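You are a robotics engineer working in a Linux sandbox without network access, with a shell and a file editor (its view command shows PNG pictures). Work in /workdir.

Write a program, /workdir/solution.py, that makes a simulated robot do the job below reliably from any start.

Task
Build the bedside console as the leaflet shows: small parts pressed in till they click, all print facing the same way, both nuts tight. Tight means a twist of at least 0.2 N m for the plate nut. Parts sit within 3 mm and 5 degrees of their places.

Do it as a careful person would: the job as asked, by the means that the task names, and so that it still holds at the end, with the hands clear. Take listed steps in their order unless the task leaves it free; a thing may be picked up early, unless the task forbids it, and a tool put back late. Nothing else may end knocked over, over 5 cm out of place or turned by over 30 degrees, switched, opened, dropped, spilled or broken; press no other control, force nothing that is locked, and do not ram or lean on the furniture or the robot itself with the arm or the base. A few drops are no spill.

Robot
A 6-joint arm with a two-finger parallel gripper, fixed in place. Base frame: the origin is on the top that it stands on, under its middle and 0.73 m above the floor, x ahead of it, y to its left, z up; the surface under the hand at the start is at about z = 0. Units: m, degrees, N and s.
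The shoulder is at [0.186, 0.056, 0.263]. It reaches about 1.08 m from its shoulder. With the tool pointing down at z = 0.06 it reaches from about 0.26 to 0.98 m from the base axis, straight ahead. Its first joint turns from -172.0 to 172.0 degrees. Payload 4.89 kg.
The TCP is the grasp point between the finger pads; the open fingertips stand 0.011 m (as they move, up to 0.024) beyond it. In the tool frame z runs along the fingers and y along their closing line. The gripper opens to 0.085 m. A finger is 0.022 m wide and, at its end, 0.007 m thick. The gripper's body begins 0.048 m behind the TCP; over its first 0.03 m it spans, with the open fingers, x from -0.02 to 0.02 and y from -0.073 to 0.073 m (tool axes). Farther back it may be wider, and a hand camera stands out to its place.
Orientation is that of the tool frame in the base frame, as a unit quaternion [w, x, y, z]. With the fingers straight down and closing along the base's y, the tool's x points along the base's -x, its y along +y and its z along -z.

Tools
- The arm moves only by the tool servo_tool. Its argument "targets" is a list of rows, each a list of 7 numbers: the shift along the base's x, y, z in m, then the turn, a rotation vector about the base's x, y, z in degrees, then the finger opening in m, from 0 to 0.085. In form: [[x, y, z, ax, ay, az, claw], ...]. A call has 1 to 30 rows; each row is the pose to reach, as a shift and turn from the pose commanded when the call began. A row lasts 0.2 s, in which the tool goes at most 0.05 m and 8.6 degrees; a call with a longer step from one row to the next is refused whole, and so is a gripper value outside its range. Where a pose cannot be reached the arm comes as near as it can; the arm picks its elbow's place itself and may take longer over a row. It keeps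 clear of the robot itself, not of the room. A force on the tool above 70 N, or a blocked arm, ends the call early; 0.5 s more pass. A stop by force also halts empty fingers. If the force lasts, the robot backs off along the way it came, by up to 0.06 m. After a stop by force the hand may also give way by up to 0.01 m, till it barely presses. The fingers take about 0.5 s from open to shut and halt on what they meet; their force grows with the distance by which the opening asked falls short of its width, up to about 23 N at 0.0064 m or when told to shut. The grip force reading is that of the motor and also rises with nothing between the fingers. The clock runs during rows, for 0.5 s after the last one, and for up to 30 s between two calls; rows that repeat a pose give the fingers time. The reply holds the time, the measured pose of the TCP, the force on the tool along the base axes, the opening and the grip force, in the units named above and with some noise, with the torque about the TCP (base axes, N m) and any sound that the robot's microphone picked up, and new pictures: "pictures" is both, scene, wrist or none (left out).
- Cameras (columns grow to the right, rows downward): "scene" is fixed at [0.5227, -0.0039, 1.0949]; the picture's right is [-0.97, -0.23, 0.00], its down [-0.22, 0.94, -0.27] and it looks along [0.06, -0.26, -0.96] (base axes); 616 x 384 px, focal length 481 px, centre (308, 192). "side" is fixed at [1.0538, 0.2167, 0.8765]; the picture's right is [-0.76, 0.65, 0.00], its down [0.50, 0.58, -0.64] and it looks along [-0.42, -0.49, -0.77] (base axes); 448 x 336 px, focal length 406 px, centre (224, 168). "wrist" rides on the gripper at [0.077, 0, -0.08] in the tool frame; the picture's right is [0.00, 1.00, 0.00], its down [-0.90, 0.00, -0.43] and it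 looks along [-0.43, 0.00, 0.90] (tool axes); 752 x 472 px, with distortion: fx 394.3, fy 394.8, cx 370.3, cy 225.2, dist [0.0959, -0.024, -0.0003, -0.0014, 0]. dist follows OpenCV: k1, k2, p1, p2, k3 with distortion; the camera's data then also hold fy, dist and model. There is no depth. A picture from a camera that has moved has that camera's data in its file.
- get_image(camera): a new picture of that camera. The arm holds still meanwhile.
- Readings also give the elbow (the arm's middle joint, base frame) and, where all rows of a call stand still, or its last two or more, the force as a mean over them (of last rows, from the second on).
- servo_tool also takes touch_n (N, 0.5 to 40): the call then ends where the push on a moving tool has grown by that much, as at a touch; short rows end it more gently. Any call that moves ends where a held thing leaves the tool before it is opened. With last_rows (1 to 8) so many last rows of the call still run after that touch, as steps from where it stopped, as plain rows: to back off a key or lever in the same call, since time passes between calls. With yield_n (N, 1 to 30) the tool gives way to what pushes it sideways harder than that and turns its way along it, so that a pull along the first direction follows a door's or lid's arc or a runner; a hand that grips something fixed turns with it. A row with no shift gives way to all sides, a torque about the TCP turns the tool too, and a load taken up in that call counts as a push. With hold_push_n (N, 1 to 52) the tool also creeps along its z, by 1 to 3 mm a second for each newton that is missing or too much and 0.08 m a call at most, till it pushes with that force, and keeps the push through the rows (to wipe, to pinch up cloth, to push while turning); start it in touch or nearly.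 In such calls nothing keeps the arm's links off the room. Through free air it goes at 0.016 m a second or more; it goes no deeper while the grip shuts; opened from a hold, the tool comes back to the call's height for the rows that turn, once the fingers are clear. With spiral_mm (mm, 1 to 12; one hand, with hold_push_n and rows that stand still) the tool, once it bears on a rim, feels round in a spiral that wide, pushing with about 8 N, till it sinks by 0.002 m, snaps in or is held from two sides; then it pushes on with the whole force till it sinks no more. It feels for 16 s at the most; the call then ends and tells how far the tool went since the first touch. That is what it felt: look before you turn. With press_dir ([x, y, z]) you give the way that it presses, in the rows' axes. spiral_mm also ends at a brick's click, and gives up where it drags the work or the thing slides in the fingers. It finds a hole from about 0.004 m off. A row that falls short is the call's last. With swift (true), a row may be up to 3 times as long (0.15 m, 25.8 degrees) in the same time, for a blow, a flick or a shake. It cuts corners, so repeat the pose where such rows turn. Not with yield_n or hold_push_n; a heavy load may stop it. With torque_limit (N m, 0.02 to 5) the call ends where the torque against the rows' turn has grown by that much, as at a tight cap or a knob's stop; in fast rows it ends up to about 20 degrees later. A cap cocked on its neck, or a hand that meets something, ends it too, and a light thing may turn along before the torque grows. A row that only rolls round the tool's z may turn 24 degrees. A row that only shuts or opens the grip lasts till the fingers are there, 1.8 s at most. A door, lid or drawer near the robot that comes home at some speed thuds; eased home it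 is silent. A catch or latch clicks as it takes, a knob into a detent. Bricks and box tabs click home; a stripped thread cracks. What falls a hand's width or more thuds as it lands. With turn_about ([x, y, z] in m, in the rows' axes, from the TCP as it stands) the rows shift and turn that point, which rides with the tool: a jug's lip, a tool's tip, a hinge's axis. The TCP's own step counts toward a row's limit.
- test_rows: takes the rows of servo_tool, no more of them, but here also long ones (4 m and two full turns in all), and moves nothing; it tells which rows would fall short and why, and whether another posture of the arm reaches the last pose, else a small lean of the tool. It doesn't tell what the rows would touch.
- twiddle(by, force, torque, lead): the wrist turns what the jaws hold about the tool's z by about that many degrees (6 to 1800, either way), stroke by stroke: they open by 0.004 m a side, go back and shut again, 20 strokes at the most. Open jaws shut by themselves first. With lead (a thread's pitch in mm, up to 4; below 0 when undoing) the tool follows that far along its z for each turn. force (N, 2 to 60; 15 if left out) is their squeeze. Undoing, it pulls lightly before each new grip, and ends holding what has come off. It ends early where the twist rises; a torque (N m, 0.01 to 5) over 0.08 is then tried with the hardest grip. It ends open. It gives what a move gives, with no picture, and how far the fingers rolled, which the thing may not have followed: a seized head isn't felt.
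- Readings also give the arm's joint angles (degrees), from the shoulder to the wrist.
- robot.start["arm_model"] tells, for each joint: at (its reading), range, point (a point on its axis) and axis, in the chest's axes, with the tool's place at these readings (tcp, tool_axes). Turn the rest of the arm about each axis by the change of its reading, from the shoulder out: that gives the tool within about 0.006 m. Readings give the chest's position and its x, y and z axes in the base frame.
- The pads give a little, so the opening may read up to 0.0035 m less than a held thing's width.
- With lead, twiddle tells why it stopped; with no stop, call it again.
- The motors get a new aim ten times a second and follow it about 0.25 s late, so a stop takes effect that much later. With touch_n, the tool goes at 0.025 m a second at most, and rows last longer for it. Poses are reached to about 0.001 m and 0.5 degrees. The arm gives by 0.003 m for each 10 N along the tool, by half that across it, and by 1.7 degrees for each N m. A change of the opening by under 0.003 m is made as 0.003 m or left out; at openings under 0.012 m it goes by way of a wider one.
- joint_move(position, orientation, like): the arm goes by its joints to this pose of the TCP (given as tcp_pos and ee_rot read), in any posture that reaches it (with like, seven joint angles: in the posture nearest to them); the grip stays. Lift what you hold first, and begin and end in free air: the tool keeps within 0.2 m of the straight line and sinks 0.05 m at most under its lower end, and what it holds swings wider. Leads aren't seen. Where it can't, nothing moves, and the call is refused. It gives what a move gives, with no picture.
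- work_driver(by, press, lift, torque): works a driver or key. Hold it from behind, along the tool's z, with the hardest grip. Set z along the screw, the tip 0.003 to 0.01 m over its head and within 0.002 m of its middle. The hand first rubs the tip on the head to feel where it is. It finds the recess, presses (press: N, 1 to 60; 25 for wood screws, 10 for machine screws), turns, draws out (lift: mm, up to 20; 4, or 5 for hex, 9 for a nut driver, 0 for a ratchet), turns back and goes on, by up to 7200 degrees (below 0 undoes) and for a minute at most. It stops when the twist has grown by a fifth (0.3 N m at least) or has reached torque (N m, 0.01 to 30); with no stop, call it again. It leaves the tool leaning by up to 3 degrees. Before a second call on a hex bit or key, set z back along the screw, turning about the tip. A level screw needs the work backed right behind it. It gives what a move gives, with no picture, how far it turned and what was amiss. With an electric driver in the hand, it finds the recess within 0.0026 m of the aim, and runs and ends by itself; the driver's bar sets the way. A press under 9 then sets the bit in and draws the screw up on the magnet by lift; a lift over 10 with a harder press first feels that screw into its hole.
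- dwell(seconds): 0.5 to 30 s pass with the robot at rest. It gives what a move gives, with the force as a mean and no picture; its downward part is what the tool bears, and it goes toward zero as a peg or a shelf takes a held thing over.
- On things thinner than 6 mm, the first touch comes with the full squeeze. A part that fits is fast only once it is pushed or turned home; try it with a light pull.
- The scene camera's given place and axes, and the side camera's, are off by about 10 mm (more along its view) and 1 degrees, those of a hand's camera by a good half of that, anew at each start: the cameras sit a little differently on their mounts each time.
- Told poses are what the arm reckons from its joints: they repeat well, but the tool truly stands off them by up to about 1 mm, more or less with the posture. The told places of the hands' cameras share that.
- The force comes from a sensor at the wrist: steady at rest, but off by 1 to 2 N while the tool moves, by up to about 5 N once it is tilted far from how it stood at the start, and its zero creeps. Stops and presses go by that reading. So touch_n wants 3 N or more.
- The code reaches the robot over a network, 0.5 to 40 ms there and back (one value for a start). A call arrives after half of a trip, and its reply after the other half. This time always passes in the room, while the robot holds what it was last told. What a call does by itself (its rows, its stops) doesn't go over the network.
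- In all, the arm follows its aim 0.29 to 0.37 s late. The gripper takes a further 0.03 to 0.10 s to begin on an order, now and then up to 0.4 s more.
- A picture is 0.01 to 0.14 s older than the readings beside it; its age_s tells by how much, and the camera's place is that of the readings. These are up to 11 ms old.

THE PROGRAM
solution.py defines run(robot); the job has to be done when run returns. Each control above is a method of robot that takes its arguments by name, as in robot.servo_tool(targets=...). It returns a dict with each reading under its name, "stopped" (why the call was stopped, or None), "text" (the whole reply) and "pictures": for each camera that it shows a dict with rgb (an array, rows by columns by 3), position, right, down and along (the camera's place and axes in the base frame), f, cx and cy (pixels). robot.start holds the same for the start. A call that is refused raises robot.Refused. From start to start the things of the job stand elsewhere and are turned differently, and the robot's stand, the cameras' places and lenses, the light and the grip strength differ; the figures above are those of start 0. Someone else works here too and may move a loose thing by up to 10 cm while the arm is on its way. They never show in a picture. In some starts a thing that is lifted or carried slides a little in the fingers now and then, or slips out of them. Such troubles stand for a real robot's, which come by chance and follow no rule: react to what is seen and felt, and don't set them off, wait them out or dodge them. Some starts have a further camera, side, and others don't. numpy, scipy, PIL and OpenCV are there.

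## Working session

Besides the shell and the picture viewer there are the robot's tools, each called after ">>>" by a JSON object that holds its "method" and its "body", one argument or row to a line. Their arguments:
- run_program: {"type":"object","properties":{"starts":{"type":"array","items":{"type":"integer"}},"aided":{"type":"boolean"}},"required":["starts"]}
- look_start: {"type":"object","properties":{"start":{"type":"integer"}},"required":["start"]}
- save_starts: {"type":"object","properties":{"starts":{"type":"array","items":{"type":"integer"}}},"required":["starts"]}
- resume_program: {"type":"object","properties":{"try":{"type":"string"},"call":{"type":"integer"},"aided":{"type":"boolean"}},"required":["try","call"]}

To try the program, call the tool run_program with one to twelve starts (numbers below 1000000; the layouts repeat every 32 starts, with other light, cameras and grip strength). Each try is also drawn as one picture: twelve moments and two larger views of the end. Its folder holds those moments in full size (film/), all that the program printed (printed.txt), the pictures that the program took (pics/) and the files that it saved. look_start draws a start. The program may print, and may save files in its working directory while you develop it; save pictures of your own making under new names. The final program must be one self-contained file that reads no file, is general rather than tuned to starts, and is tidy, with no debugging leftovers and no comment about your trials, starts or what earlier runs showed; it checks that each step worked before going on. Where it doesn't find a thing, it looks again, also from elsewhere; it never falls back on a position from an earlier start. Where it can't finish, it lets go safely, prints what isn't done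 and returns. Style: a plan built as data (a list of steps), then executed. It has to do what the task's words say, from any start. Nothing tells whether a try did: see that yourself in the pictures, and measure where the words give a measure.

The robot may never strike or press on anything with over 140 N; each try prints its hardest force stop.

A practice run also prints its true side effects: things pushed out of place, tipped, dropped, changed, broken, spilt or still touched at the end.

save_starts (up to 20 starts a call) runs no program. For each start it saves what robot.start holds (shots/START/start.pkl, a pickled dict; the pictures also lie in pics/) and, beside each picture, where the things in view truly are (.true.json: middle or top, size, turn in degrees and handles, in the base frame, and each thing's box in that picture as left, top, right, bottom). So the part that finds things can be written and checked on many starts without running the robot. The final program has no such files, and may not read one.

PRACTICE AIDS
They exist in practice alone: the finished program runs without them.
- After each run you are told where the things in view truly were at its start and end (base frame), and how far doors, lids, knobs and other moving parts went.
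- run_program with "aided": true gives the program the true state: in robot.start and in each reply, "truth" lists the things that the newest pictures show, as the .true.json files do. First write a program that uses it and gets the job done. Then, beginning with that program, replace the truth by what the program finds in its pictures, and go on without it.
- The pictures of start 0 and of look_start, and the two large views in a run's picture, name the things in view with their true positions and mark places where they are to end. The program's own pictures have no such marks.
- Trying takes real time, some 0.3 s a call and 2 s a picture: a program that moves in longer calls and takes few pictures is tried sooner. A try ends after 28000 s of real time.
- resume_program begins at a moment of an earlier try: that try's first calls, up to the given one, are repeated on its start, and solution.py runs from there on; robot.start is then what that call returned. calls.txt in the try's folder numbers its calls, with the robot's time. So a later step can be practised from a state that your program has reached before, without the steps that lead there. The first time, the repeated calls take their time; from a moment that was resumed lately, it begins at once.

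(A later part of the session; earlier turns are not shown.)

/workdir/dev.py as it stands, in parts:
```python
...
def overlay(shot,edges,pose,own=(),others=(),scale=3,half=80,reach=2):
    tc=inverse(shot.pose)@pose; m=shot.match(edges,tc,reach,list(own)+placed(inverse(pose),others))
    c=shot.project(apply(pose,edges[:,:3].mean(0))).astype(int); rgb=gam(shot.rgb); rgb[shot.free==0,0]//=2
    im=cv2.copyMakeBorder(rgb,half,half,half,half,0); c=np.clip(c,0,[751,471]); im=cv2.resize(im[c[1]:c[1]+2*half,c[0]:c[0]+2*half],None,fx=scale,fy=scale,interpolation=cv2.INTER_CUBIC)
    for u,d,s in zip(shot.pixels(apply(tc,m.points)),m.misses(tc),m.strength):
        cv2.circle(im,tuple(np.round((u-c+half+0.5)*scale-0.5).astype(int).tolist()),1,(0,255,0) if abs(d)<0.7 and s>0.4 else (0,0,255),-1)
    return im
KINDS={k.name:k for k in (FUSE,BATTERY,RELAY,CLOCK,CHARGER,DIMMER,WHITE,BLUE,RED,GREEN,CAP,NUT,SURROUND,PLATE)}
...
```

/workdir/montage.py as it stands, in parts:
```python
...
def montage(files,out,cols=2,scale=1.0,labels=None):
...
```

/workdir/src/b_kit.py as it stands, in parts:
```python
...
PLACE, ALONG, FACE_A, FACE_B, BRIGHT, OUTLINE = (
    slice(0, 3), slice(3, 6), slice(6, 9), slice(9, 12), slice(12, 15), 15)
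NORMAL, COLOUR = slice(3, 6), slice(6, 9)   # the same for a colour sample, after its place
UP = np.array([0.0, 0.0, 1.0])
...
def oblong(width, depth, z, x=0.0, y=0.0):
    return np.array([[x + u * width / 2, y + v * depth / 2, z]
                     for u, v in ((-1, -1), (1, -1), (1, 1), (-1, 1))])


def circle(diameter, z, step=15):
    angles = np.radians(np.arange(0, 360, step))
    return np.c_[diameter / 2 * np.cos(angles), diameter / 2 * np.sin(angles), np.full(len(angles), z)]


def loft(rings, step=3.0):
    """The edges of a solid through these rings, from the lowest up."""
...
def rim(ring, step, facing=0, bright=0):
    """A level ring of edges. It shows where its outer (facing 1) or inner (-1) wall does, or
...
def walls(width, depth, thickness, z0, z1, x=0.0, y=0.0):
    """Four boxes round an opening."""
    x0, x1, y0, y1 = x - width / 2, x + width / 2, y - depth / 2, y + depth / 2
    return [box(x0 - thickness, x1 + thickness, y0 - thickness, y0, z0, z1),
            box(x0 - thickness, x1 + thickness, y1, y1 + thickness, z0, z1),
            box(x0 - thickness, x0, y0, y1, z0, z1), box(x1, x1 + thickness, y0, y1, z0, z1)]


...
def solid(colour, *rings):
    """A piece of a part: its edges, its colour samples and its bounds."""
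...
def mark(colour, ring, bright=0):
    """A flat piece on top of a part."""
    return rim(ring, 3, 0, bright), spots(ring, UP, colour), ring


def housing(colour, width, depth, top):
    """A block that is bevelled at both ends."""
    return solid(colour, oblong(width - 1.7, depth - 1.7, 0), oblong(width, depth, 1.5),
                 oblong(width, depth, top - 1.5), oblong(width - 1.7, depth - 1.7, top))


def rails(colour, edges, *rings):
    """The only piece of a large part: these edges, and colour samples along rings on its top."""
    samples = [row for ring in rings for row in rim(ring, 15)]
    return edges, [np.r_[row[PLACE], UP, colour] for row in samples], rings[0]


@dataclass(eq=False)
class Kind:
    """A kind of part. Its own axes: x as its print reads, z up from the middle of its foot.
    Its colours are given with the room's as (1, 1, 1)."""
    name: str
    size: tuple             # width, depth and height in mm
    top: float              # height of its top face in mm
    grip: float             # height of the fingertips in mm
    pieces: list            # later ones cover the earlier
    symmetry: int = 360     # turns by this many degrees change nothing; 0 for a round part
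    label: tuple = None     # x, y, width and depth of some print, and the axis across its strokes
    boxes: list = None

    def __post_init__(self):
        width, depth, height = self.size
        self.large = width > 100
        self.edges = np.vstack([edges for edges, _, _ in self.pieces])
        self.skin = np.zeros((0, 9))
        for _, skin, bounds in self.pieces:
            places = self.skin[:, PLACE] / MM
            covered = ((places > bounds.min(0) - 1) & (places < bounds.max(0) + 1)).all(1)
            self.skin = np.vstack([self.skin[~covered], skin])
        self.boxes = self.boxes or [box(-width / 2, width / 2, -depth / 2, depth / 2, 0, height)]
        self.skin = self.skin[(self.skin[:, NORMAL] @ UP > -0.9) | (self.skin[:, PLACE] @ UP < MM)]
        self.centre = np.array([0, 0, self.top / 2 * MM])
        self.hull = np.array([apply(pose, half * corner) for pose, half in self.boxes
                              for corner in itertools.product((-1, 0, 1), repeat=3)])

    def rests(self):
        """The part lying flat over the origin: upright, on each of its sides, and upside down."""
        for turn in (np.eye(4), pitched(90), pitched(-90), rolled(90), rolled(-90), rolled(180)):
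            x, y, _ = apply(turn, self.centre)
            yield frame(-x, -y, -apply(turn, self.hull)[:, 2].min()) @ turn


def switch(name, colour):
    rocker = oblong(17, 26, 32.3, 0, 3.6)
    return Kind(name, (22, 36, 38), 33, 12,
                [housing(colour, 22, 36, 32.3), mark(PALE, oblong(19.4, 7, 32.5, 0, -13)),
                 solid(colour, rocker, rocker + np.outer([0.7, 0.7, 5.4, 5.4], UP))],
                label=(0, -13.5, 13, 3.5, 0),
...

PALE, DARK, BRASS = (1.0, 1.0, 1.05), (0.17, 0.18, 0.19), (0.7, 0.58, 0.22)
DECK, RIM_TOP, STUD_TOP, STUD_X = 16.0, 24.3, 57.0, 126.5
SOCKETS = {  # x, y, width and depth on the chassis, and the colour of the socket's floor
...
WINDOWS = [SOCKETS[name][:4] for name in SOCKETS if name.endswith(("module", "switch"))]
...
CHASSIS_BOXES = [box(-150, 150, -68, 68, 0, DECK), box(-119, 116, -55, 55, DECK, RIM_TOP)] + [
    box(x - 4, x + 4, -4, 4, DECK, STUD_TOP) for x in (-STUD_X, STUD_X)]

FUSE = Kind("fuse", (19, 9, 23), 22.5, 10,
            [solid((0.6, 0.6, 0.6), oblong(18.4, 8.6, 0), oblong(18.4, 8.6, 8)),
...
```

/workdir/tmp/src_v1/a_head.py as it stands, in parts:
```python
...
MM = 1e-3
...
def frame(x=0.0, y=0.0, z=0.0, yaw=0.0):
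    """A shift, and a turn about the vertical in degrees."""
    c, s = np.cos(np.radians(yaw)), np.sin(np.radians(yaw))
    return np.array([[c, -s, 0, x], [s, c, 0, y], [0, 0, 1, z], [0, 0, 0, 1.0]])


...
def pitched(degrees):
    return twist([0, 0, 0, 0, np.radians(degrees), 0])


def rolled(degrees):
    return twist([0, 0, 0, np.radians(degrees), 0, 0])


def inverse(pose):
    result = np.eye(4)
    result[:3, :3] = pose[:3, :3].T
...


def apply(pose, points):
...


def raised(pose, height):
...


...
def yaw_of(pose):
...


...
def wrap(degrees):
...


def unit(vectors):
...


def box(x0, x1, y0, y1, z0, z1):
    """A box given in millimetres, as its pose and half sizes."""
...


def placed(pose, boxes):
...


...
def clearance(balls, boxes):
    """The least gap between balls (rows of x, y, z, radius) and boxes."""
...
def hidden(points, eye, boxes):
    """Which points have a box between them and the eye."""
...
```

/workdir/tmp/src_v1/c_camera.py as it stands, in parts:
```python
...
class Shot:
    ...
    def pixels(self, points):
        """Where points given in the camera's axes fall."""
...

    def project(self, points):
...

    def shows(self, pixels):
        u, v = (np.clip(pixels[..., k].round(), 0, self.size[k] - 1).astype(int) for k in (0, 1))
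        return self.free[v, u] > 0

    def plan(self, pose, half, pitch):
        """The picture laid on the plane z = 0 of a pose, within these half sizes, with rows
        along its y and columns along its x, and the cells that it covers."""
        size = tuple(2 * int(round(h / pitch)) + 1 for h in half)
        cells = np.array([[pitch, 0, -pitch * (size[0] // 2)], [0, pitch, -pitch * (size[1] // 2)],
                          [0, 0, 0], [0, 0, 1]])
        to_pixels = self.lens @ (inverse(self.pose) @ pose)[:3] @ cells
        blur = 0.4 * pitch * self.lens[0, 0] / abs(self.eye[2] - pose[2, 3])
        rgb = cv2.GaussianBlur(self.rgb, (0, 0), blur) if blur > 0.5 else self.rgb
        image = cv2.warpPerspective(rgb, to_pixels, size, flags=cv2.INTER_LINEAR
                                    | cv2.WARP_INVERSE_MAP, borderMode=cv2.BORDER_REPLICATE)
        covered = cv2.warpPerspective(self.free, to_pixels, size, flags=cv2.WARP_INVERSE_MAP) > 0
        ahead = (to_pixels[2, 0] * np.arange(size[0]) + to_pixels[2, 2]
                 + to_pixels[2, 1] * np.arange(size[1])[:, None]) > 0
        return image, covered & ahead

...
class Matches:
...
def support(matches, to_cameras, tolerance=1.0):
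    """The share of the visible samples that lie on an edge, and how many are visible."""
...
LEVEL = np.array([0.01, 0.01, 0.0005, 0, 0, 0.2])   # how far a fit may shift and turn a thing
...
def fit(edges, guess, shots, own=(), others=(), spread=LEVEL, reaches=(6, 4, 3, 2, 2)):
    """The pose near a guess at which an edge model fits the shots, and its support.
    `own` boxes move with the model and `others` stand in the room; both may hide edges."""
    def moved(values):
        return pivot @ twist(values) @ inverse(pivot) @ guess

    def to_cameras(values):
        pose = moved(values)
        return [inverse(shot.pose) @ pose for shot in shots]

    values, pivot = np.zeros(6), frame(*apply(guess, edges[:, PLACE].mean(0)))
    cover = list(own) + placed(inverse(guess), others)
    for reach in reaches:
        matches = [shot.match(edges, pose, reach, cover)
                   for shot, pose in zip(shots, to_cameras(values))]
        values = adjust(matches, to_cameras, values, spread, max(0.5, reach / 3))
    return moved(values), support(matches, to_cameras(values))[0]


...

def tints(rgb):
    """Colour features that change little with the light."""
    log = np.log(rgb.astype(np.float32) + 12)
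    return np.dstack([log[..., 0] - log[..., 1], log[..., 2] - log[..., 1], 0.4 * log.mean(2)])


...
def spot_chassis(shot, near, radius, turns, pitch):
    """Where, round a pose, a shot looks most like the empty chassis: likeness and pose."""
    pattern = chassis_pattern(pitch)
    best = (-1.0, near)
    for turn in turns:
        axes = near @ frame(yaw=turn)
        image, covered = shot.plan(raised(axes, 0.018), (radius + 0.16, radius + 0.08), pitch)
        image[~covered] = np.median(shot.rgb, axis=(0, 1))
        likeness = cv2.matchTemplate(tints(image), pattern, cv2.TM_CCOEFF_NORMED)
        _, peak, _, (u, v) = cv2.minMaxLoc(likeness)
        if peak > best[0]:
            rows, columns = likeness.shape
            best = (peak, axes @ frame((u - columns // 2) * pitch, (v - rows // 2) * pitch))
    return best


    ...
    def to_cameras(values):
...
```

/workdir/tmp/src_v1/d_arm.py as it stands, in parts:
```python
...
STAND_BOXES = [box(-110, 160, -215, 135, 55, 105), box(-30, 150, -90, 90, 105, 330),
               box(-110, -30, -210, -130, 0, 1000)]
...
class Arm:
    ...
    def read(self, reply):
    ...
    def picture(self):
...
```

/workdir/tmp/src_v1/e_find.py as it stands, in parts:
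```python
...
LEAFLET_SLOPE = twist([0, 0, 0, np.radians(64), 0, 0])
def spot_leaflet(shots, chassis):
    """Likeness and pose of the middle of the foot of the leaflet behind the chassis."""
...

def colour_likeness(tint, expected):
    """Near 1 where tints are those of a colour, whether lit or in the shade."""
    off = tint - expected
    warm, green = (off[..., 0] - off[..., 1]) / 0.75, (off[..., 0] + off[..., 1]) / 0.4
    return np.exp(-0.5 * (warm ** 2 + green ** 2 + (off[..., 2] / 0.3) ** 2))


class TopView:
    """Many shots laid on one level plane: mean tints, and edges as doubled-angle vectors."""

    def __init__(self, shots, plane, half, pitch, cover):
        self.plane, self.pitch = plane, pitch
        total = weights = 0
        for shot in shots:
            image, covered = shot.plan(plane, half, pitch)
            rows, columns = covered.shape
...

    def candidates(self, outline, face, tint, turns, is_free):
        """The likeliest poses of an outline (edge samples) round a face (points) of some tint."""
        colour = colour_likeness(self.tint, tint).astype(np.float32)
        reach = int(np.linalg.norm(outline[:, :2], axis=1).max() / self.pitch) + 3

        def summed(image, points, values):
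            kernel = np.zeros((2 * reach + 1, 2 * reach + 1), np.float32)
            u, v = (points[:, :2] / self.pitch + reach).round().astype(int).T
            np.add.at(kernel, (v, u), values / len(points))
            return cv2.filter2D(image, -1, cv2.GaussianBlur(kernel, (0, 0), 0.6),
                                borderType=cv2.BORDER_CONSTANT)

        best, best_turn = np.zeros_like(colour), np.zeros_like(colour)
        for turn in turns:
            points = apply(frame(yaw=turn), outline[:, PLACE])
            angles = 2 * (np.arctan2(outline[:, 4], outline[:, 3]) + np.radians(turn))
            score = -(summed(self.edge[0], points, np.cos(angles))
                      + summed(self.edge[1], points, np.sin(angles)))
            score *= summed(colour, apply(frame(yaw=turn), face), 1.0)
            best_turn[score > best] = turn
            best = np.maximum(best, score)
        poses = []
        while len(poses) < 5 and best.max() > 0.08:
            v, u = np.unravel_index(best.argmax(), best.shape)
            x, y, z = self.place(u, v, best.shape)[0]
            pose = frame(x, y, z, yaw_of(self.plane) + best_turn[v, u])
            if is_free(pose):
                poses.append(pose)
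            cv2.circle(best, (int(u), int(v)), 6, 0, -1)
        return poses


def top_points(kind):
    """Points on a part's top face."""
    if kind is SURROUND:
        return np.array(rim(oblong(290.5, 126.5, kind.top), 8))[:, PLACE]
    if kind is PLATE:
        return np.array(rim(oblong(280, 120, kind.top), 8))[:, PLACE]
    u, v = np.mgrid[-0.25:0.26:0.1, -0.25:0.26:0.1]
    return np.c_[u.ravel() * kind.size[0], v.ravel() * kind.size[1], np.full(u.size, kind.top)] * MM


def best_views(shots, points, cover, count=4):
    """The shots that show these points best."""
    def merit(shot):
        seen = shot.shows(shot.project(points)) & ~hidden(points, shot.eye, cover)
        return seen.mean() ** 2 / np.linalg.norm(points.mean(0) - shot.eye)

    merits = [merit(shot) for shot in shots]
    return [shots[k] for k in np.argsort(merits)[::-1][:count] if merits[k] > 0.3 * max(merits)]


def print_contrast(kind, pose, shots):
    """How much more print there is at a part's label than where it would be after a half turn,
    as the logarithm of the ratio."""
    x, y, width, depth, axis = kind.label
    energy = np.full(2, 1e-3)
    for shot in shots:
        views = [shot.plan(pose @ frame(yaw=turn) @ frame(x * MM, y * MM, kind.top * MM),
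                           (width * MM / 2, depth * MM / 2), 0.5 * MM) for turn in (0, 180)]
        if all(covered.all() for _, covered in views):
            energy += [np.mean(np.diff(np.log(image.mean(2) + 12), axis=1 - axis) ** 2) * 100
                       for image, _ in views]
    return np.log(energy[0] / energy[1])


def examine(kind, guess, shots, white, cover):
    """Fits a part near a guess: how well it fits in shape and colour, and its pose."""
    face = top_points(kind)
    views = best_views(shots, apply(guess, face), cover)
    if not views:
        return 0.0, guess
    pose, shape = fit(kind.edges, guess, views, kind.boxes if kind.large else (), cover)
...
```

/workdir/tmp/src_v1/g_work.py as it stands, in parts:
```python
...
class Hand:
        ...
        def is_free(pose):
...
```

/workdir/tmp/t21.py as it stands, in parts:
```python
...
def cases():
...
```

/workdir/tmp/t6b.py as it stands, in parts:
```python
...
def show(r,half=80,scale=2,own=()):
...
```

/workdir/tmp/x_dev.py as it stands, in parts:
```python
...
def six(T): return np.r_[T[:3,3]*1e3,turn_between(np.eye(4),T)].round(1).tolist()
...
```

```bash
cd /workdir; python3 - <<'E'
import re
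def sub(f,a,b,n=1):
    s=open(f).read(); assert s.count(a)>=1,(f,a); open(f,'w').write(s.replace(a,b) if n==0 else s.replace(a,b,n))
f='src/b_kit.py'
s=open(f).read()
i=s.index('@dataclass(eq=False)\nclass Kind'); j=s.index('PALE, DARK, BRASS')
s=s[:i]+'''@dataclass(eq=False)
class Kind:
    """A kind of part. Its own axes: x as its print reads, z up from the middle of its foot.
    Colours are given with the room's as (1, 1, 1)."""
    name: str
    size: tuple             # width, depth and height in mm
    top: float              # height of its top face in mm
    grip: float             # height of the fingertips in mm
    colour: tuple           # as seen from straight above
    pieces: list            # later ones cover the earlier
    symmetry: int = 360     # turns by this many degrees change nothing; 0 for a round part
    label: tuple = None     # x, y, width and depth of some print, and the axis across its strokes
    boxes: list = None

    def __post_init__(self):
        width, depth, height = self.size
        self.large = width > 100
        self.edges = np.vstack([edges for edges, _, _ in self.pieces])
        self.skin = np.zeros((0, 9))
        for _, skin, bounds in self.pieces:
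            places = self.skin[:, PLACE] / MM
            covered = ((places > bounds.min(0) - 1) & (places < bounds.max(0) + 1)).all(1)
            self.skin = np.vstack([self.skin[~covered], skin])
        self.skin = self.skin[(self.skin[:, NORMAL] @ UP > -0.9) | (self.skin[:, PLACE] @ UP < MM)]
        self.boxes = self.boxes or [box(-width / 2, width / 2, -depth / 2, depth / 2, 0, height)]
        self.centre = np.array([0, 0, self.top / 2 * MM])
        self.hull = np.array([apply(pose, half * corner) for pose, half in self.boxes
                              for corner in itertools.product((-1, 0, 1), repeat=3)])

    def rests(self):
        """The part lying flat over the origin: upright, on each of its sides, and upside down."""
        for turn in (np.eye(4), pitched(90), pitched(-90), rolled(90), rolled(-90), rolled(180)):
            x, y, _ = apply(turn, self.centre)
            yield frame(-x, -y, -apply(turn, self.hull)[:, 2].min()) @ turn


def switch(name, colour):
    rocker = oblong(17, 26, 32.3, 0, 3.6)
    return Kind(name, (22, 36, 38), 33, 12, 1.15 * np.array(colour) + 0.1,
                [housing(colour, 22, 36, 32.3), mark(PALE, oblong(19.4, 7, 32.5, 0, -13)),
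                 solid(colour, rocker, rocker + np.outer([0.7, 0.7, 5.4, 5.4], UP))],
                label=(0, -13.5, 13, 3.5, 0),
                boxes=[box(-11, 11, -18, 18, 0, 32.3), box(-8.5, 8.5, 0, 17, 32.3, 37.7)])


'''+s[j:]
s=s.replace('PALE, DARK, BRASS = (1.0, 1.0, 1.05), (0.17, 0.18, 0.19), (0.7, 0.58, 0.22)','PALE, DARK, BRASS = (1.0, 1.04, 1.14), (0.17, 0.18, 0.2), (0.7, 0.58, 0.25)')
i=s.index('FUSE = Kind(')
s=s[:i]+'''FUSE = Kind("fuse", (19, 9, 23), 22.5, 10, (0.88, 0.56, 1.2),
            [solid((0.6, 0.6, 0.6), oblong(18.4, 8.6, 0), oblong(18.4, 8.6, 8)),
             solid((0.6, 0.33, 0.8), oblong(18.8, 9, 8), oblong(18.8, 9, 21.5), oblong(17.4, 7.6, 22.6))],
            180)
BATTERY = Kind("block battery", (46, 26, 18), 17.3, 10, (1.28, 1.09, 0.35),
               [housing((1.0, 0.85, 0.28), 46, 25.8, 17.3)], label=(-7.5, 0, 6, 12, 1))
RELAY = Kind("relay", (19, 28, 24), 23.5, 10, (1.2, 0.7, 0.28),
             [solid(DARK, oblong(17.2, 26.2, 0), oblong(18.8, 27.8, 1.5), oblong(18.8, 27.8, 5.4)),
              solid((0.9, 0.5, 0.18), oblong(17.6, 26.6, 5.4), oblong(17.4, 26.4, 23.3))], 180)
CLOCK = Kind("clock module", (60, 32, 36), 35, 12, (0.65, 0.73, 0.72),
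             [housing((0.22, 0.24, 0.27), 60, 32, 35.1),
              mark((0.65, 0.73, 0.7), oblong(50.8, 19.5, 35.4, 0, 2.5), -1)], label=(0, -12, 34, 3, 0))
CHARGER = Kind("charging module", (22, 32, 36), 35, 12, PALE,
               [housing(PALE, 22, 32, 35.2), mark(DARK, oblong(13, 5.5, 35.3, 0, 9), 1),
                mark(DARK, oblong(13, 5.5, 35.3), 1)], label=(0, 9, 8, 9, 1))
DIMMER = Kind("dimmer module", (36, 36, 44), 32.5, 12, (1.3, 1.35, 1.6),
              [housing(PALE, 36, 36, 32.5),
               solid((0.85, 0.85, 0.9), circle(5.8, 32.5, step=45), circle(5.6, 43.2, step=45))],
              90, boxes=[box(-18, 18, -18, 18, 0, 32.5), box(-3, 3, -3, 3, 32.5, 44)])
WHITE = switch("white switch", PALE)
BLUE = switch("blue switch", (0.28, 0.5, 1.1))
RED = switch("red switch", (0.9, 0.3, 0.33))
GREEN = switch("green switch", (0.3, 0.7, 0.45))
CAP = Kind("dimmer cap", (30, 30, 17), 16.5, 4, (1.15, 1.02, 0.6),
           [solid(DARK, circle(30, 0), circle(30, 14), circle(26.5, 16.5)),
            mark((1.05, 0.9, 0.5), circle(20.6, 16.8), -1)], 0)
NUT = Kind("plate nut", (27, 27, 20), 15, 3, (0.85, 0.73, 0.37),
           [solid(BRASS, circle(26, 0), circle(26, 14)), solid(BRASS, circle(21, 14), circle(18.2, 17.5))], 0)
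SURROUND = Kind("teak surround", (300, 136, 26), 25, 14, TEAK,
                [rails(TEAK, loft([oblong(300.3, 136.2, 0), oblong(300.3, 136.2, 25.3)], 10)
                       + rim(oblong(281.4, 117, 25.3), 10) + rim(oblong(281.4, 117, 0), 10, -1),
                       oblong(290.5, 126.5, 25.3))],
                180, boxes=walls(281, 117, 9.5, 0, 26))
PLATE = Kind("face plate", (300, 136, 24), 3, 8, GILT,
             [rails(GILT, rim(oblong(300, 136, 3), 10)
                    + [row for x, y, w, d in WINDOWS for z, facing in ((3, 1), (0, -1))
                       for row in rim(oblong(w + 2.4, d + 2.4, z, x, y), 5, facing)],
                    oblong(280, 120, 3))],
             boxes=[box(-150, 150, -68, 68, 0, 3), box(-44, 44, -2, 6, 3, 24)])
'''
s=s.replace('DECK, RIM_TOP, STUD_TOP','TEAK, GILT = (0.77, 0.5, 0.25), (0.95, 0.9, 0.5)\nDECK, RIM_TOP, STUD_TOP',1)
s=s.replace('''def rails(colour, edges, *rings):
    """The only piece of a large part: these edges, and colour samples along rings on its top."""
    samples = [row for ring in rings for row in rim(ring, 15)]
    return edges, [np.r_[row[PLACE], UP, colour] for row in samples], rings[0]
''','''def rails(colour, edges, ring):
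    """The only piece of a large part: these edges, and colour samples along a ring on its top."""
    return edges, [np.r_[row[PLACE], UP, colour] for row in rim(ring, 8)], ring
''')
open(f,'w').write(s)

f='src/c_camera.py'
sub(f,'''def tints(rgb):
    """Colour features that change little with the light."""
    log = np.log(rgb.astype(np.float32) + 12)
    return np.dstack([log[..., 0] - log[..., 1], log[..., 2] - log[..., 1], 0.4 * log.mean(2)])
''','''def tints(rgb):
    """Colour features that change little with the light."""
    red, green, blue = np.moveaxis(np.log(np.asarray(rgb, np.float32) + 12), -1, 0)
    return np.stack([red - green, blue - green, 0.4 * (red + green + blue) / 3], axis=-1)
''')
sub(f,'abs(self.eye[2] - pose[2, 3])','max(abs(apply(inverse(pose), self.eye)[2]), 0.05)')
sub(f,'''    """The pose near a guess at which an edge model fits the shots, and its support.
    `own` boxes''','''    """The pose near a guess at which an edge model fits the shots, its support and how many of
    its samples show. `own` boxes''')
sub(f,'move with the model and `others` stand in the room; both may hide edges."""','move with the model and `others` stand in the room;\n    both may hide edges."""')
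sub(f,'return moved(values), support(matches, to_cameras(values))[0]','return (moved(values), *support(matches, to_cameras(values)))')
sub(f,'''    def shows(self, pixels):
        u, v = (np.clip(pixels[..., k].round(), 0, self.size[k] - 1).astype(int) for k in (0, 1))
        return self.free[v, u] > 0
''','''    def cells(self, pixels):
        """Rows and columns of the nearest pixels within the picture."""
        return tuple(np.clip(pixels[..., k] + 0.5, 0, self.size[k] - 1).astype(int) for k in (1, 0))

    def shows(self, pixels):
        return self.free[self.cells(pixels)] > 0

    def sees(self, points, cover):
        return self.shows(self.project(points)) & ~hidden(points, self.eye, cover)
''')

f='src/e_find.py'
s=open(f).read()
i=s.index('def colour_likeness'); j=s.index('class TopView')
s=s[:i]+'''def colour_likeness(tint, colour, white):
    """Near 1 where tints are those of a colour, whether lit, in the shade or washed out."""
    seen, expected = tint - tints(white), tints(white * colour) - tints(white)
    hue = expected[..., :2]
    share = np.clip((seen[..., :2] * hue).sum(-1) / ((hue * hue).sum(-1) + 1e-3), 0.65, 1.1)
    red, blue = (seen[..., k] - share * hue[..., k] for k in (0, 1))
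    return np.exp(-0.5 * (((red - blue) / 0.65) ** 2 + ((red + blue) / 0.35) ** 2
                          + ((seen[..., 2] - expected[..., 2]) / 0.3) ** 2))


'''+s[j:]
s=s.replace('''    def candidates(self, outline, face, tint, turns, is_free):
        """The likeliest poses of an outline (edge samples) round a face (points) of some tint."""
        colour = colour_likeness(self.tint, tint).astype(np.float32)
''','''    def candidates(self, kind, white, taken):
        """The likeliest poses of a part whose top lies in the plane, off the boxes taken."""
        outline = kind.edges[(np.abs(kind.edges[:, 2] - kind.top * MM) < 1.5 * MM)
                             & (np.abs(kind.edges[:, 5]) < 0.5)]
        step = np.degrees(4 * self.pitch / (np.hypot(*kind.size[:2]) * MM))
        colour = colour_likeness(self.tint, kind.colour, white).astype(np.float32)
''')
s=s.replace('        for turn in turns:\n            points = apply(frame(yaw=turn), outline','        for turn in np.arange(0, 360 if kind is PLATE else min(kind.symmetry, 180) or 1, step):\n            points = apply(frame(yaw=turn), outline')
s=s.replace('apply(frame(yaw=turn), face), 1.0)','apply(frame(yaw=turn), top_points(kind)), 1.0)')
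s=s.replace('            if is_free(pose):','            if not overlaps(kind, pose, taken):')
i=s.index('def top_points')
s=s[:i]+'''def top_points(kind):
    """Points on a part's top face."""
    if kind.large:
        return kind.skin[:, PLACE]
    u, v = np.mgrid[-0.25:0.26:0.1, -0.25:0.26:0.1]
    return np.c_[u.ravel() * kind.size[0], v.ravel() * kind.size[1], np.full(u.size, kind.top)] * MM


def overlaps(kind, pose, boxes):
    """Whether an upright part would stand on or in any of the boxes."""
    points = apply(pose, top_points(kind)) * [1, 1, 0] + 1.5 * MM * UP
    return clearance(np.c_[points, np.full(len(points), 2 * MM)], boxes) < 0


def best_views(shots, points, cover, count=4):
    """The shots that show these points best."""
    merits = [shot.sees(points, cover).mean() ** 2 / np.linalg.norm(points.mean(0) - shot.eye)
              for shot in shots]
    return [shots[k] for k in np.argsort(merits)[::-1][:count] if merits[k] > 0.3 * max(merits)]


def print_contrast(kind, pose, shots):
    """How much more print there is at a part's label than where it would be after a half turn,
    as the logarithm of the ratio; None if no shot shows both places."""
    x, y, width, depth, axis = kind.label
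    energies = []
    for shot in shots:
        views = [shot.plan(pose @ frame(yaw=turn) @ frame(x * MM, y * MM, kind.top * MM),
                           (width * MM / 2, depth * MM / 2), 0.5 * MM) for turn in (0, 180)]
        if unit(apply(inverse(pose), shot.eye))[2] > 0.5 and all(covered.all() for _, covered in views):
            energies.append([np.mean(np.diff(np.log(image.mean(2) + 12), axis=1 - axis) ** 2) + 1e-5
                             for image, _ in views])
    return np.subtract(*np.log(np.sum(energies, axis=0))) if energies else None


def colour_match(kind, pose, shots, white, cover):
    """How well the colours that the shots show on a part agree with those of its kind."""
    places, normals = apply(pose, kind.skin[:, PLACE]), kind.skin[:, NORMAL] @ pose[:3, :3].T
    total, weights = 0.0, 1e-3
    for shot in shots:
        weight = np.maximum((unit(shot.eye - places) * normals).sum(1), 0) * shot.sees(places, cover)
        seen = tints(shot.rgb[shot.cells(shot.project(places))])
        total += weight @ colour_likeness(seen, kind.skin[:, COLOUR], white)
        weights += weight.sum()
    return total / weights


@dataclass
class Sighting:
    """A pose that a part may have. The merit tells how well shape, colour and print fit there,
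    and the weight how much evidence there is for it."""
    kind: Kind
    pose: np.ndarray
    merit: float = 0.0
    weight: float = 0.0


def examine(kind, guess, shots, white, cover, spread=LEVEL):
    """Fits a part near a guess."""
    views = best_views(shots, apply(guess, kind.skin[:, PLACE]), cover)
    if not views:
        return Sighting(kind, guess)
    pose, merit, count = fit(kind.edges, guess, views, kind.boxes, cover, spread)
    merit *= np.sqrt(colour_match(kind, pose, views, white, cover))
    contrast = print_contrast(kind, pose, views) if kind.label else None
    if contrast is not None:
        merit *= 1 + 0.15 * np.tanh(contrast - 0.5)
    return Sighting(kind, pose, merit, (merit - 0.25) * count / len(views))


def sightings(kinds, shots, middle, half, white, cover, taken):
    """Where parts of these kinds may stand upright on the table, the likeliest first."""
    found, views = [], {}
    for kind in kinds:
        pitch = 3 * MM if kind.large else 1.5 * MM
        level = min((3, 16, 23, 34), key=lambda z: abs(z - kind.top)) * MM
        if (level, pitch) not in views:
            views[level, pitch] = TopView(shots, raised(middle, level), half, pitch, cover)
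        found += [examine(kind, raised(pose, -level) @ frame(yaw=turn), shots, white, cover + taken)
                  for pose in views[level, pitch].candidates(kind, white, taken)
                  for turn in ((0, 180) if kind.symmetry == 360 else (0,))]
    return sorted(found, key=lambda sighting: -sighting.merit)
'''
open(f,'w').write(s)
E
cat > tmp/t22.py <<'E'
exec(open('/workdir/tmp/t21.py').read().split("if __name__")[0])
from collections import defaultdict
G=defaultdict(list);B=defaultdict(list);FL=defaultdict(list)
for d,ch,shots,T in cases():
    t0=time.time(); l,leaf=spot_leaflet(shots,ch)
    white=np.median([np.median(s.rgb[s.free>0][::7],axis=0) for s in shots],axis=0)
    cover=STAND_BOXES+placed(leaf@LEAFLET_SLOPE,[box(-210,210,0,300,-100,0)])
    F=sightings(KINDS.values(),shots,ch@frame(0,0.03),(0.56,0.42),white,cover,placed(ch,CHASSIS_BOXES)); print(d,'time',round(time.time()-t0,1),flush=True)
    for n,K in KINDS.items():
        good={};bad=[(0,'')];flip=[0]
        for S in F:
            if S.kind is not K: continue
            p,mer=S.pose,S.merit
            hit=[t for t in T if t['name']==n and np.linalg.norm(p[:2,3]-t['centre'][:2])<0.004]
            if hit:
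                e=yaw_of(p)-hit[0]['yaw']; sy=K.symmetry or 1; e=(e+sy/2)%sy-sy/2
                if abs(e)<4: good.setdefault(id(hit[0]),mer)
                else: flip.append(mer)
            else:
                near=min(T,key=lambda t:np.linalg.norm(p[:2,3]-t['centre'][:2])); dd=np.linalg.norm(p[:2,3]-near['centre'][:2])
                bad.append((round(mer,2),near['name'][:5]+'%d'%(dd*1e3) if dd<0.03 else 'far'))
        G[n]+=list(good.values())+[0]*(len([t for t in T if t['name']==n])-len(good)); B[n].append(max(bad)); FL[n].append(max(flip)-min(good.values(),default=0) if max(flip) else -1)
for n in KINDS: print('%-16s'%n,np.sort(G[n])[:5].round(2),round(np.median(G[n]),2),'flip',round(max(FL[n]),2),'bad',[(float(a),b) for a,b in sorted(B[n])[::-1][:3]])
E
python3 tmp/t22.py
```

```text
011_start1 time 28.7
011_start3 time 27.7
011_start4 time 27.6
009_start0 time 26.0
2 time 24.7
6 time 24.2
8 time 24.4
11 time 23.5
15 time 23.7
fuse             [0.7  0.7  0.71 0.72 0.73] 0.73 flip -1 bad [(0.48, 'fuse8'), (0.46, 'red s6'), (0.43, 'fuse8')]
block battery    [0.66 0.68 0.7  0.72 0.79] 0.79 flip -0.09 bad [(0.63, 'block7'), (0.62, 'block9'), (0.61, 'block9')]
relay            [0.61 0.68 0.69 0.72 0.72] 0.75 flip -1 bad [(0.5, 'relay7'), (0.49, 'far'), (0.47, 'relay7')]
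clock module     [0.8  0.87 0.88 0.9  0.91] 0.91 flip -0.33 bad [(0.66, 'clock7'), (0.65, 'clock5'), (0.6, 'clock8')]
charging module  [0.65 0.79 0.82 0.86 0.86] 0.86 flip -0.28 bad [(0.6, 'charg8'), (0.55, 'charg7'), (0.51, 'charg9')]
dimmer module    [0.6  0.67 0.69 0.7  0.71] 0.71 flip -1 bad [(0.49, 'far'), (0.45, 'dimme8'), (0.43, 'charg8')]
white switch     [0.   0.   0.   0.   0.71] 0.71 flip -0.25 bad [(0.59, 'far'), (0.55, 'dimme6'), (0.52, 'dimme8')]
blue switch      [0.   0.76 0.83 0.85 0.86] 0.86 flip -0.25 bad [(0.69, 'white1'), (0.63, 'white1'), (0.54, 'blue 6')]
red switch       [0.71 0.76 0.78 0.83 0.83] 0.83 flip -0.32 bad [(0.6, 'red s8'), (0.48, 'red s6'), (0.47, 'red s8')]
green switch     [0.73 0.79 0.81 0.84 0.84] 0.84 flip -0.33 bad [(0.56, 'green7'), (0.53, 'green7'), (0.5, 'green7')]
dimmer cap       [0.   0.7  0.71 0.74 0.76] 0.76 flip -1 bad [(0.5, 'plate2'), (0.5, 'plate0'), (0.47, 'plate4')]
plate nut        [0.   0.   0.29 0.41 0.46] 0.57 flip -1 bad [(0.55, 'dimme2'), (0.5, 'dimme1'), (0.47, 'dimme2')]
teak surround    [0.76 0.79 0.8  0.82 0.83] 0.83 flip -1 bad [(0.69, 'teak 15'), (0.69, 'teak 14'), (0.67, 'teak 17')]
face plate       [0.78 0.81 0.85 0.86 0.86] 0.86 flip -0.25 bad [(0.59, 'face 21'), (0.58, 'far'), (0.58, 'face 13')]
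```

```bash
cd /workdir; cat > tmp/t23.py <<'E'
exec(open('/workdir/tmp/t21.py').read().split("if __name__")[0])
for d,ch,shots,T in cases():
    white=np.median([np.median(s.rgb[s.free>0][::7],axis=0) for s in shots],axis=0)
    for t in T:
        if t['name'] not in sys.argv[1:]: continue
        K=KINDS[t['name']]; g=frame(*t['centre'][:2],ch[2,3],t['yaw']); S=examine(K,g,shots,white,[]); V=best_views(shots,apply(g,K.skin[:,PLACE]),[])
        level=min((3,16,23,34),key=lambda z:abs(z-K.top))*MM
        tv=TopView(shots,raised(ch@frame(0,0.03),level),(0.56,0.42),1.5*MM,[]); C=tv.candidates(K,white,placed(ch,CHASSIS_BOXES))
        print(d,t['name'],round(S.merit,2),'col',round(colour_match(K,S.pose,V,white,[]),2),'blue',round(colour_match(BLUE,S.pose,V,white,[]),2),len(V),six(inverse(g)@S.pose)[[0,1,5]],'cands',[(int(np.linalg.norm((c-g)[:2,3])*1e3),int(wrap(2*(yaw_of(c)-t['yaw']))/2)) for c in C])
E
python3 tmp/t23.py 'white switch' 'plate nut'
```

```text
011_start1 white switch 0.6 col 0.94 blue 0.55 2 [-1.11 -0.22  4.38] cands [(434, 41), (434, 41), (710, -57), (326, -7), (432, -7)]
011_start1 plate nut 0.44 col 0.74 blue 0.41 4 [2.01 3.51 0.  ] cands [(403, -65), (0, -65), (245, -65), (237, -65), (858, -65)]
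011_start1 plate nut 0.64 col 0.92 blue 0.48 3 [-0.06 -0.41  0.  ] cands [(528, 69), (246, 69), (0, 69), (9, 69), (794, 69)]
011_start3 white switch 0.78 col 0.93 blue 0.57 4 [ 1.22 -1.78 -0.91] cands [(0, 0), (363, 41), (111, 0), (622, -48), (119, 0)]
011_start3 plate nut 0.65 col 0.86 blue 0.27 4 [-1.94 -0.04 -0.  ] cands [(419, -27), (66, -27), (2, -27), (619, -27), (631, -27)]
011_start3 plate nut 0.83 col 0.9 blue 0.36 4 [-1.23 -1.28  0.01] cands [(484, 37), (3, 37), (71, 37), (612, 37), (692, 37)]
011_start4 white switch 0.72 col 0.9 blue 0.58 4 [1.15 0.94 0.3 ] cands [(5, 0), (557, 0), (279, 58), (554, 0), (422, -72)]
011_start4 plate nut 0.67 col 0.91 blue 0.49 4 [-0.04  1.3   0.  ] cands [(378, 81), (328, 81), (2, 81), (332, 81), (278, 81)]
011_start4 plate nut 0.58 col 0.84 blue 0.47 4 [-1.75  0.03 -0.01] cands [(502, 21), (1, 21), (325, 21), (9, 21), (574, 21)]
009_start0 white switch 0.84 col 0.88 blue 0.58 4 [-1.41  0.22 -0.14] cands [(2, -1), (272, -42), (540, 63), (234, -83), (259, 14)]
009_start0 plate nut 0.0 col 0.66 blue 0.41 4 [0. 0. 0.] cands [(174, -80), (0, -80), (353, -80), (756, -80), (344, -80)]
009_start0 plate nut 0.74 col 0.9 blue 0.46 4 [ 0.96  0.29 -0.  ] cands [(377, 39), (353, 39), (1, 39), (763, 39), (9, 39)]
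2 white switch 0.72 col 0.89 blue 0.59 4 [ 0.83 -0.17  0.41] cands [(3, -5), (421, 26), (127, 83), (317, 10), (302, 10)]
2 plate nut 0.66 col 0.89 blue 0.45 2 [-1.57  1.    0.  ] cands [(72, 35), (246, 35), (2, 35), (522, 35), (237, 35)]
2 plate nut 0.59 col 0.94 blue 0.36 2 [-0.24 -1.27 -0.  ] cands [(177, -41), (2, -41), (252, -41), (310, -41), (11, -41)]
6 white switch 0.8 col 0.87 blue 0.5 2 [ 0.16 -0.18 -0.62] cands [(301, 75), (310, 75), (284, 75), (326, 75), (24, -5)]
6 plate nut 0.71 col 0.85 blue 0.28 3 [0.47 1.01 0.  ] cands [(473, -17), (0, -17), (142, -17), (10, -17), (270, -17)]
6 plate nut 0.81 col 0.94 blue 0.53 3 [-1.57 -0.49  0.01] cands [(615, -72), (144, -72), (0, -72), (153, -72), (220, -72)]
8 white switch 0.8 col 0.85 blue 0.53 3 [ 0.04 -1.68  0.11] cands [(2, -3), (454, -35), (331, 12), (640, 37), (81, 4)]
8 plate nut 0.48 col 0.78 blue 0.46 2 [-0.84 -1.12  0.  ] cands [(517, 53), (1, 53), (8, 53), (165, 53), (460, 53)]
8 plate nut 0.73 col 0.85 blue 0.39 4 [-0.49  1.3   0.  ] cands [(1, 86), (517, 86), (519, 86), (424, 86), (140, 86)]
11 white switch 0.83 col 0.91 blue 0.53 4 [-0.2   0.96 -0.61] cands [(257, 60), (243, 60), (496, -29), (439, -29), (476, -29)]
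11 plate nut 0.42 col 0.89 blue 0.33 2 [0.98 1.19 0.  ] cands [(1, -89), (171, -89), (627, -89), (409, -89), (10, -89)]
11 plate nut 0.42 col 0.73 blue 0.32 2 [ 0.93  1.98 -0.  ] cands [(167, 36), (2, 36), (520, 36), (481, 36), (157, 36)]
15 white switch 0.81 col 0.89 blue 0.53 4 [-0.   -1.39  0.33] cands [(213, 73), (226, 81), (1, 0), (262, 81), (243, 81)]
15 plate nut 0.0 col 0.94 blue 0.3 1 [0. 0. 0.] cands [(114, -54), (3, -54), (481, -54), (108, -54), (12, -54)]
15 plate nut 0.45 col 0.9 blue 0.45 2 [-0.26 -1.09  0.  ] cands [(1, -67), (111, -67), (430, -67), (9, -67), (109, -67)]
```

```bash
cd /workdir; cat > tmp/ed.py <<'E'
def sub(f,a,b,n=1):
    f='/workdir/src/'+f; s=open(f).read(); assert s.count(a)>=1,(f,a); open(f,'w').write(s.replace(a,b) if n==0 else s.replace(a,b,n))
def cut(f,a,b,new):
    f='/workdir/src/'+f; s=open(f).read(); i=s.index(a); j=s.index(b,i) if b else len(s); open(f,'w').write(s[:i]+new+s[j:])
E
python3 - <<'E'
exec(open('/workdir/tmp/ed.py').read())
sub('e_find.py','views, kind.boxes, cover, spread)','views, kind.boxes if kind.large else (), cover, spread)')
sub('e_find.py','''        outline = kind.edges[(np.abs(kind.edges[:, 2] - kind.top * MM) < 1.5 * MM)
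                             & (np.abs(kind.edges[:, 5]) < 0.5)]
''','''        x, y, z = kind.edges[:, PLACE].T / MM
        outer = (np.abs(x) > kind.size[0] / 2 - 1.1) | (np.abs(y) > kind.size[1] / 2 - 1.1)
        outline = kind.edges[(np.abs(z - kind.top) < 1.2) & (np.abs(kind.edges[:, ALONG] @ UP) < 0.5)
                             & (outer | (kind.symmetry < 360) | kind.large)]
''')
E
python3 tmp/t22.py | tail -14
```

```text
fuse             [0.65 0.66 0.67 0.69 0.69] 0.69 flip -1 bad [(0.5, 'fuse9'), (0.47, 'fuse8'), (0.45, 'fuse8')]
block battery    [0.67 0.69 0.69 0.73 0.79] 0.79 flip -0.09 bad [(0.62, 'block9'), (0.62, 'block7'), (0.61, 'block9')]
relay            [0.56 0.63 0.63 0.63 0.64] 0.67 flip -1 bad [(0.48, 'relay7'), (0.44, 'relay9'), (0.43, 'far')]
clock module     [0.8  0.87 0.89 0.9  0.91] 0.91 flip -0.33 bad [(0.67, 'clock7'), (0.66, 'clock6'), (0.52, 'clock4')]
charging module  [0.   0.65 0.8  0.84 0.85] 0.85 flip -0.28 bad [(0.44, 'clock15'), (0.38, 'white3'), (0.38, 'far')]
dimmer module    [0.6  0.67 0.68 0.69 0.71] 0.71 flip -1 bad [(0.47, 'far'), (0.44, 'dimme8'), (0.43, 'charg8')]
white switch     [0.   0.   0.   0.71 0.71] 0.71 flip -0.23 bad [(0.63, 'far'), (0.56, 'dimme6'), (0.52, 'charg2')]
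blue switch      [0.77 0.83 0.85 0.85 0.87] 0.87 flip -0.25 bad [(0.63, 'white1'), (0.57, 'blue 6'), (0.56, 'far')]
red switch       [0.71 0.75 0.77 0.81 0.85] 0.85 flip -0.32 bad [(0.61, 'red s8'), (0.57, 'red s5'), (0.55, 'red s4')]
green switch     [0.73 0.77 0.8  0.83 0.84] 0.84 flip -0.31 bad [(0.56, 'green7'), (0.54, 'green7'), (0.49, 'green8')]
dimmer cap       [0.   0.71 0.73 0.75 0.76] 0.76 flip -1 bad [(0.52, 'plate2'), (0.49, 'plate3'), (0.44, 'plate1')]
plate nut        [0.67 0.71 0.71 0.72 0.73] 0.73 flip -1 bad [(0.59, 'dimme1'), (0.54, 'dimme0'), (0.53, 'dimme0')]
teak surround    [0.76 0.79 0.8  0.82 0.83] 0.83 flip -1 bad [(0.69, 'teak 15'), (0.69, 'teak 14'), (0.67, 'teak 17')]
face plate       [0.78 0.81 0.85 0.86 0.86] 0.86 flip -0.25 bad [(0.59, 'face 21'), (0.58, 'far'), (0.58, 'face 13')]
```

```bash
cd /workdir; cat > tmp/t24.py <<'E'
exec(open('/workdir/tmp/t21.py').read().split("if __name__")[0])
ims=[]
for d,ch,shots,T in cases():
    if d not in ('011_start1',6,11): continue
    white=np.median([np.median(s.rgb[s.free>0][::7],axis=0) for s in shots],axis=0)
    l,leaf=spot_leaflet(shots,ch); cover=STAND_BOXES+placed(leaf@LEAFLET_SLOPE,[box(-210,210,0,300,-100,0)])
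    t=[t for t in T if t['name']=='white switch'][0]; K=WHITE; g=frame(*t['centre'][:2],ch[2,3],t['yaw'])
    V=best_views(shots,apply(g,K.skin[:,PLACE]),[]); S=examine(K,g,shots,white,[]); ims.append(overlay(V[0],K.edges,S.pose,half=40,scale=3))
    tv=TopView(shots,raised(g,0.034),(0.06,0.06),1.5*MM,cover); e=np.hypot(*tv.edge); ims.append(cv2.resize(np.dstack([(e*255).astype(np.uint8)]*3),(240,240)))
    tv=TopView(shots,raised(ch@frame(0,0.03),0.034),(0.56,0.42),1.5*MM,cover); C=tv.candidates(K,white,placed(ch,CHASSIS_BOXES))
    R=[examine(K,raised(c,-0.034)@frame(yaw=a),shots,white,cover) for c in C for a in (0,180)]; b=max(R,key=lambda s:s.merit); print(d,[six(inverse(ch)@c)[:2].round() for c in C],round(b.merit,2),six(inverse(ch)@b.pose)[:2])
    ims.append(overlay(best_views(shots,apply(b.pose,K.skin[:,PLACE]),cover)[0],K.edges,b.pose,half=40,scale=3))
montage(ims,'tmp/m1.png',3)
E
python3 tmp/t24.py
```

```text
011_start1 [array([-22., 118.]), array([ 128., -130.]), array([ 537., -106.]), array([528., -28.]), array([528., -81.])] 0.5 [ 128.25 -130.65]
6 [array([ 258., -183.]), array([ 213., -114.]), array([ 258., -153.]), array([ 260., -122.]), array([ 140., -284.])] 0.44 [ 214.2  -112.46]
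11 [array([306.,   2.]), array([308., -32.]), array([524., -99.]), array([522., 106.]), array([308., -64.])] 0.47 [523.01 108.27]
```

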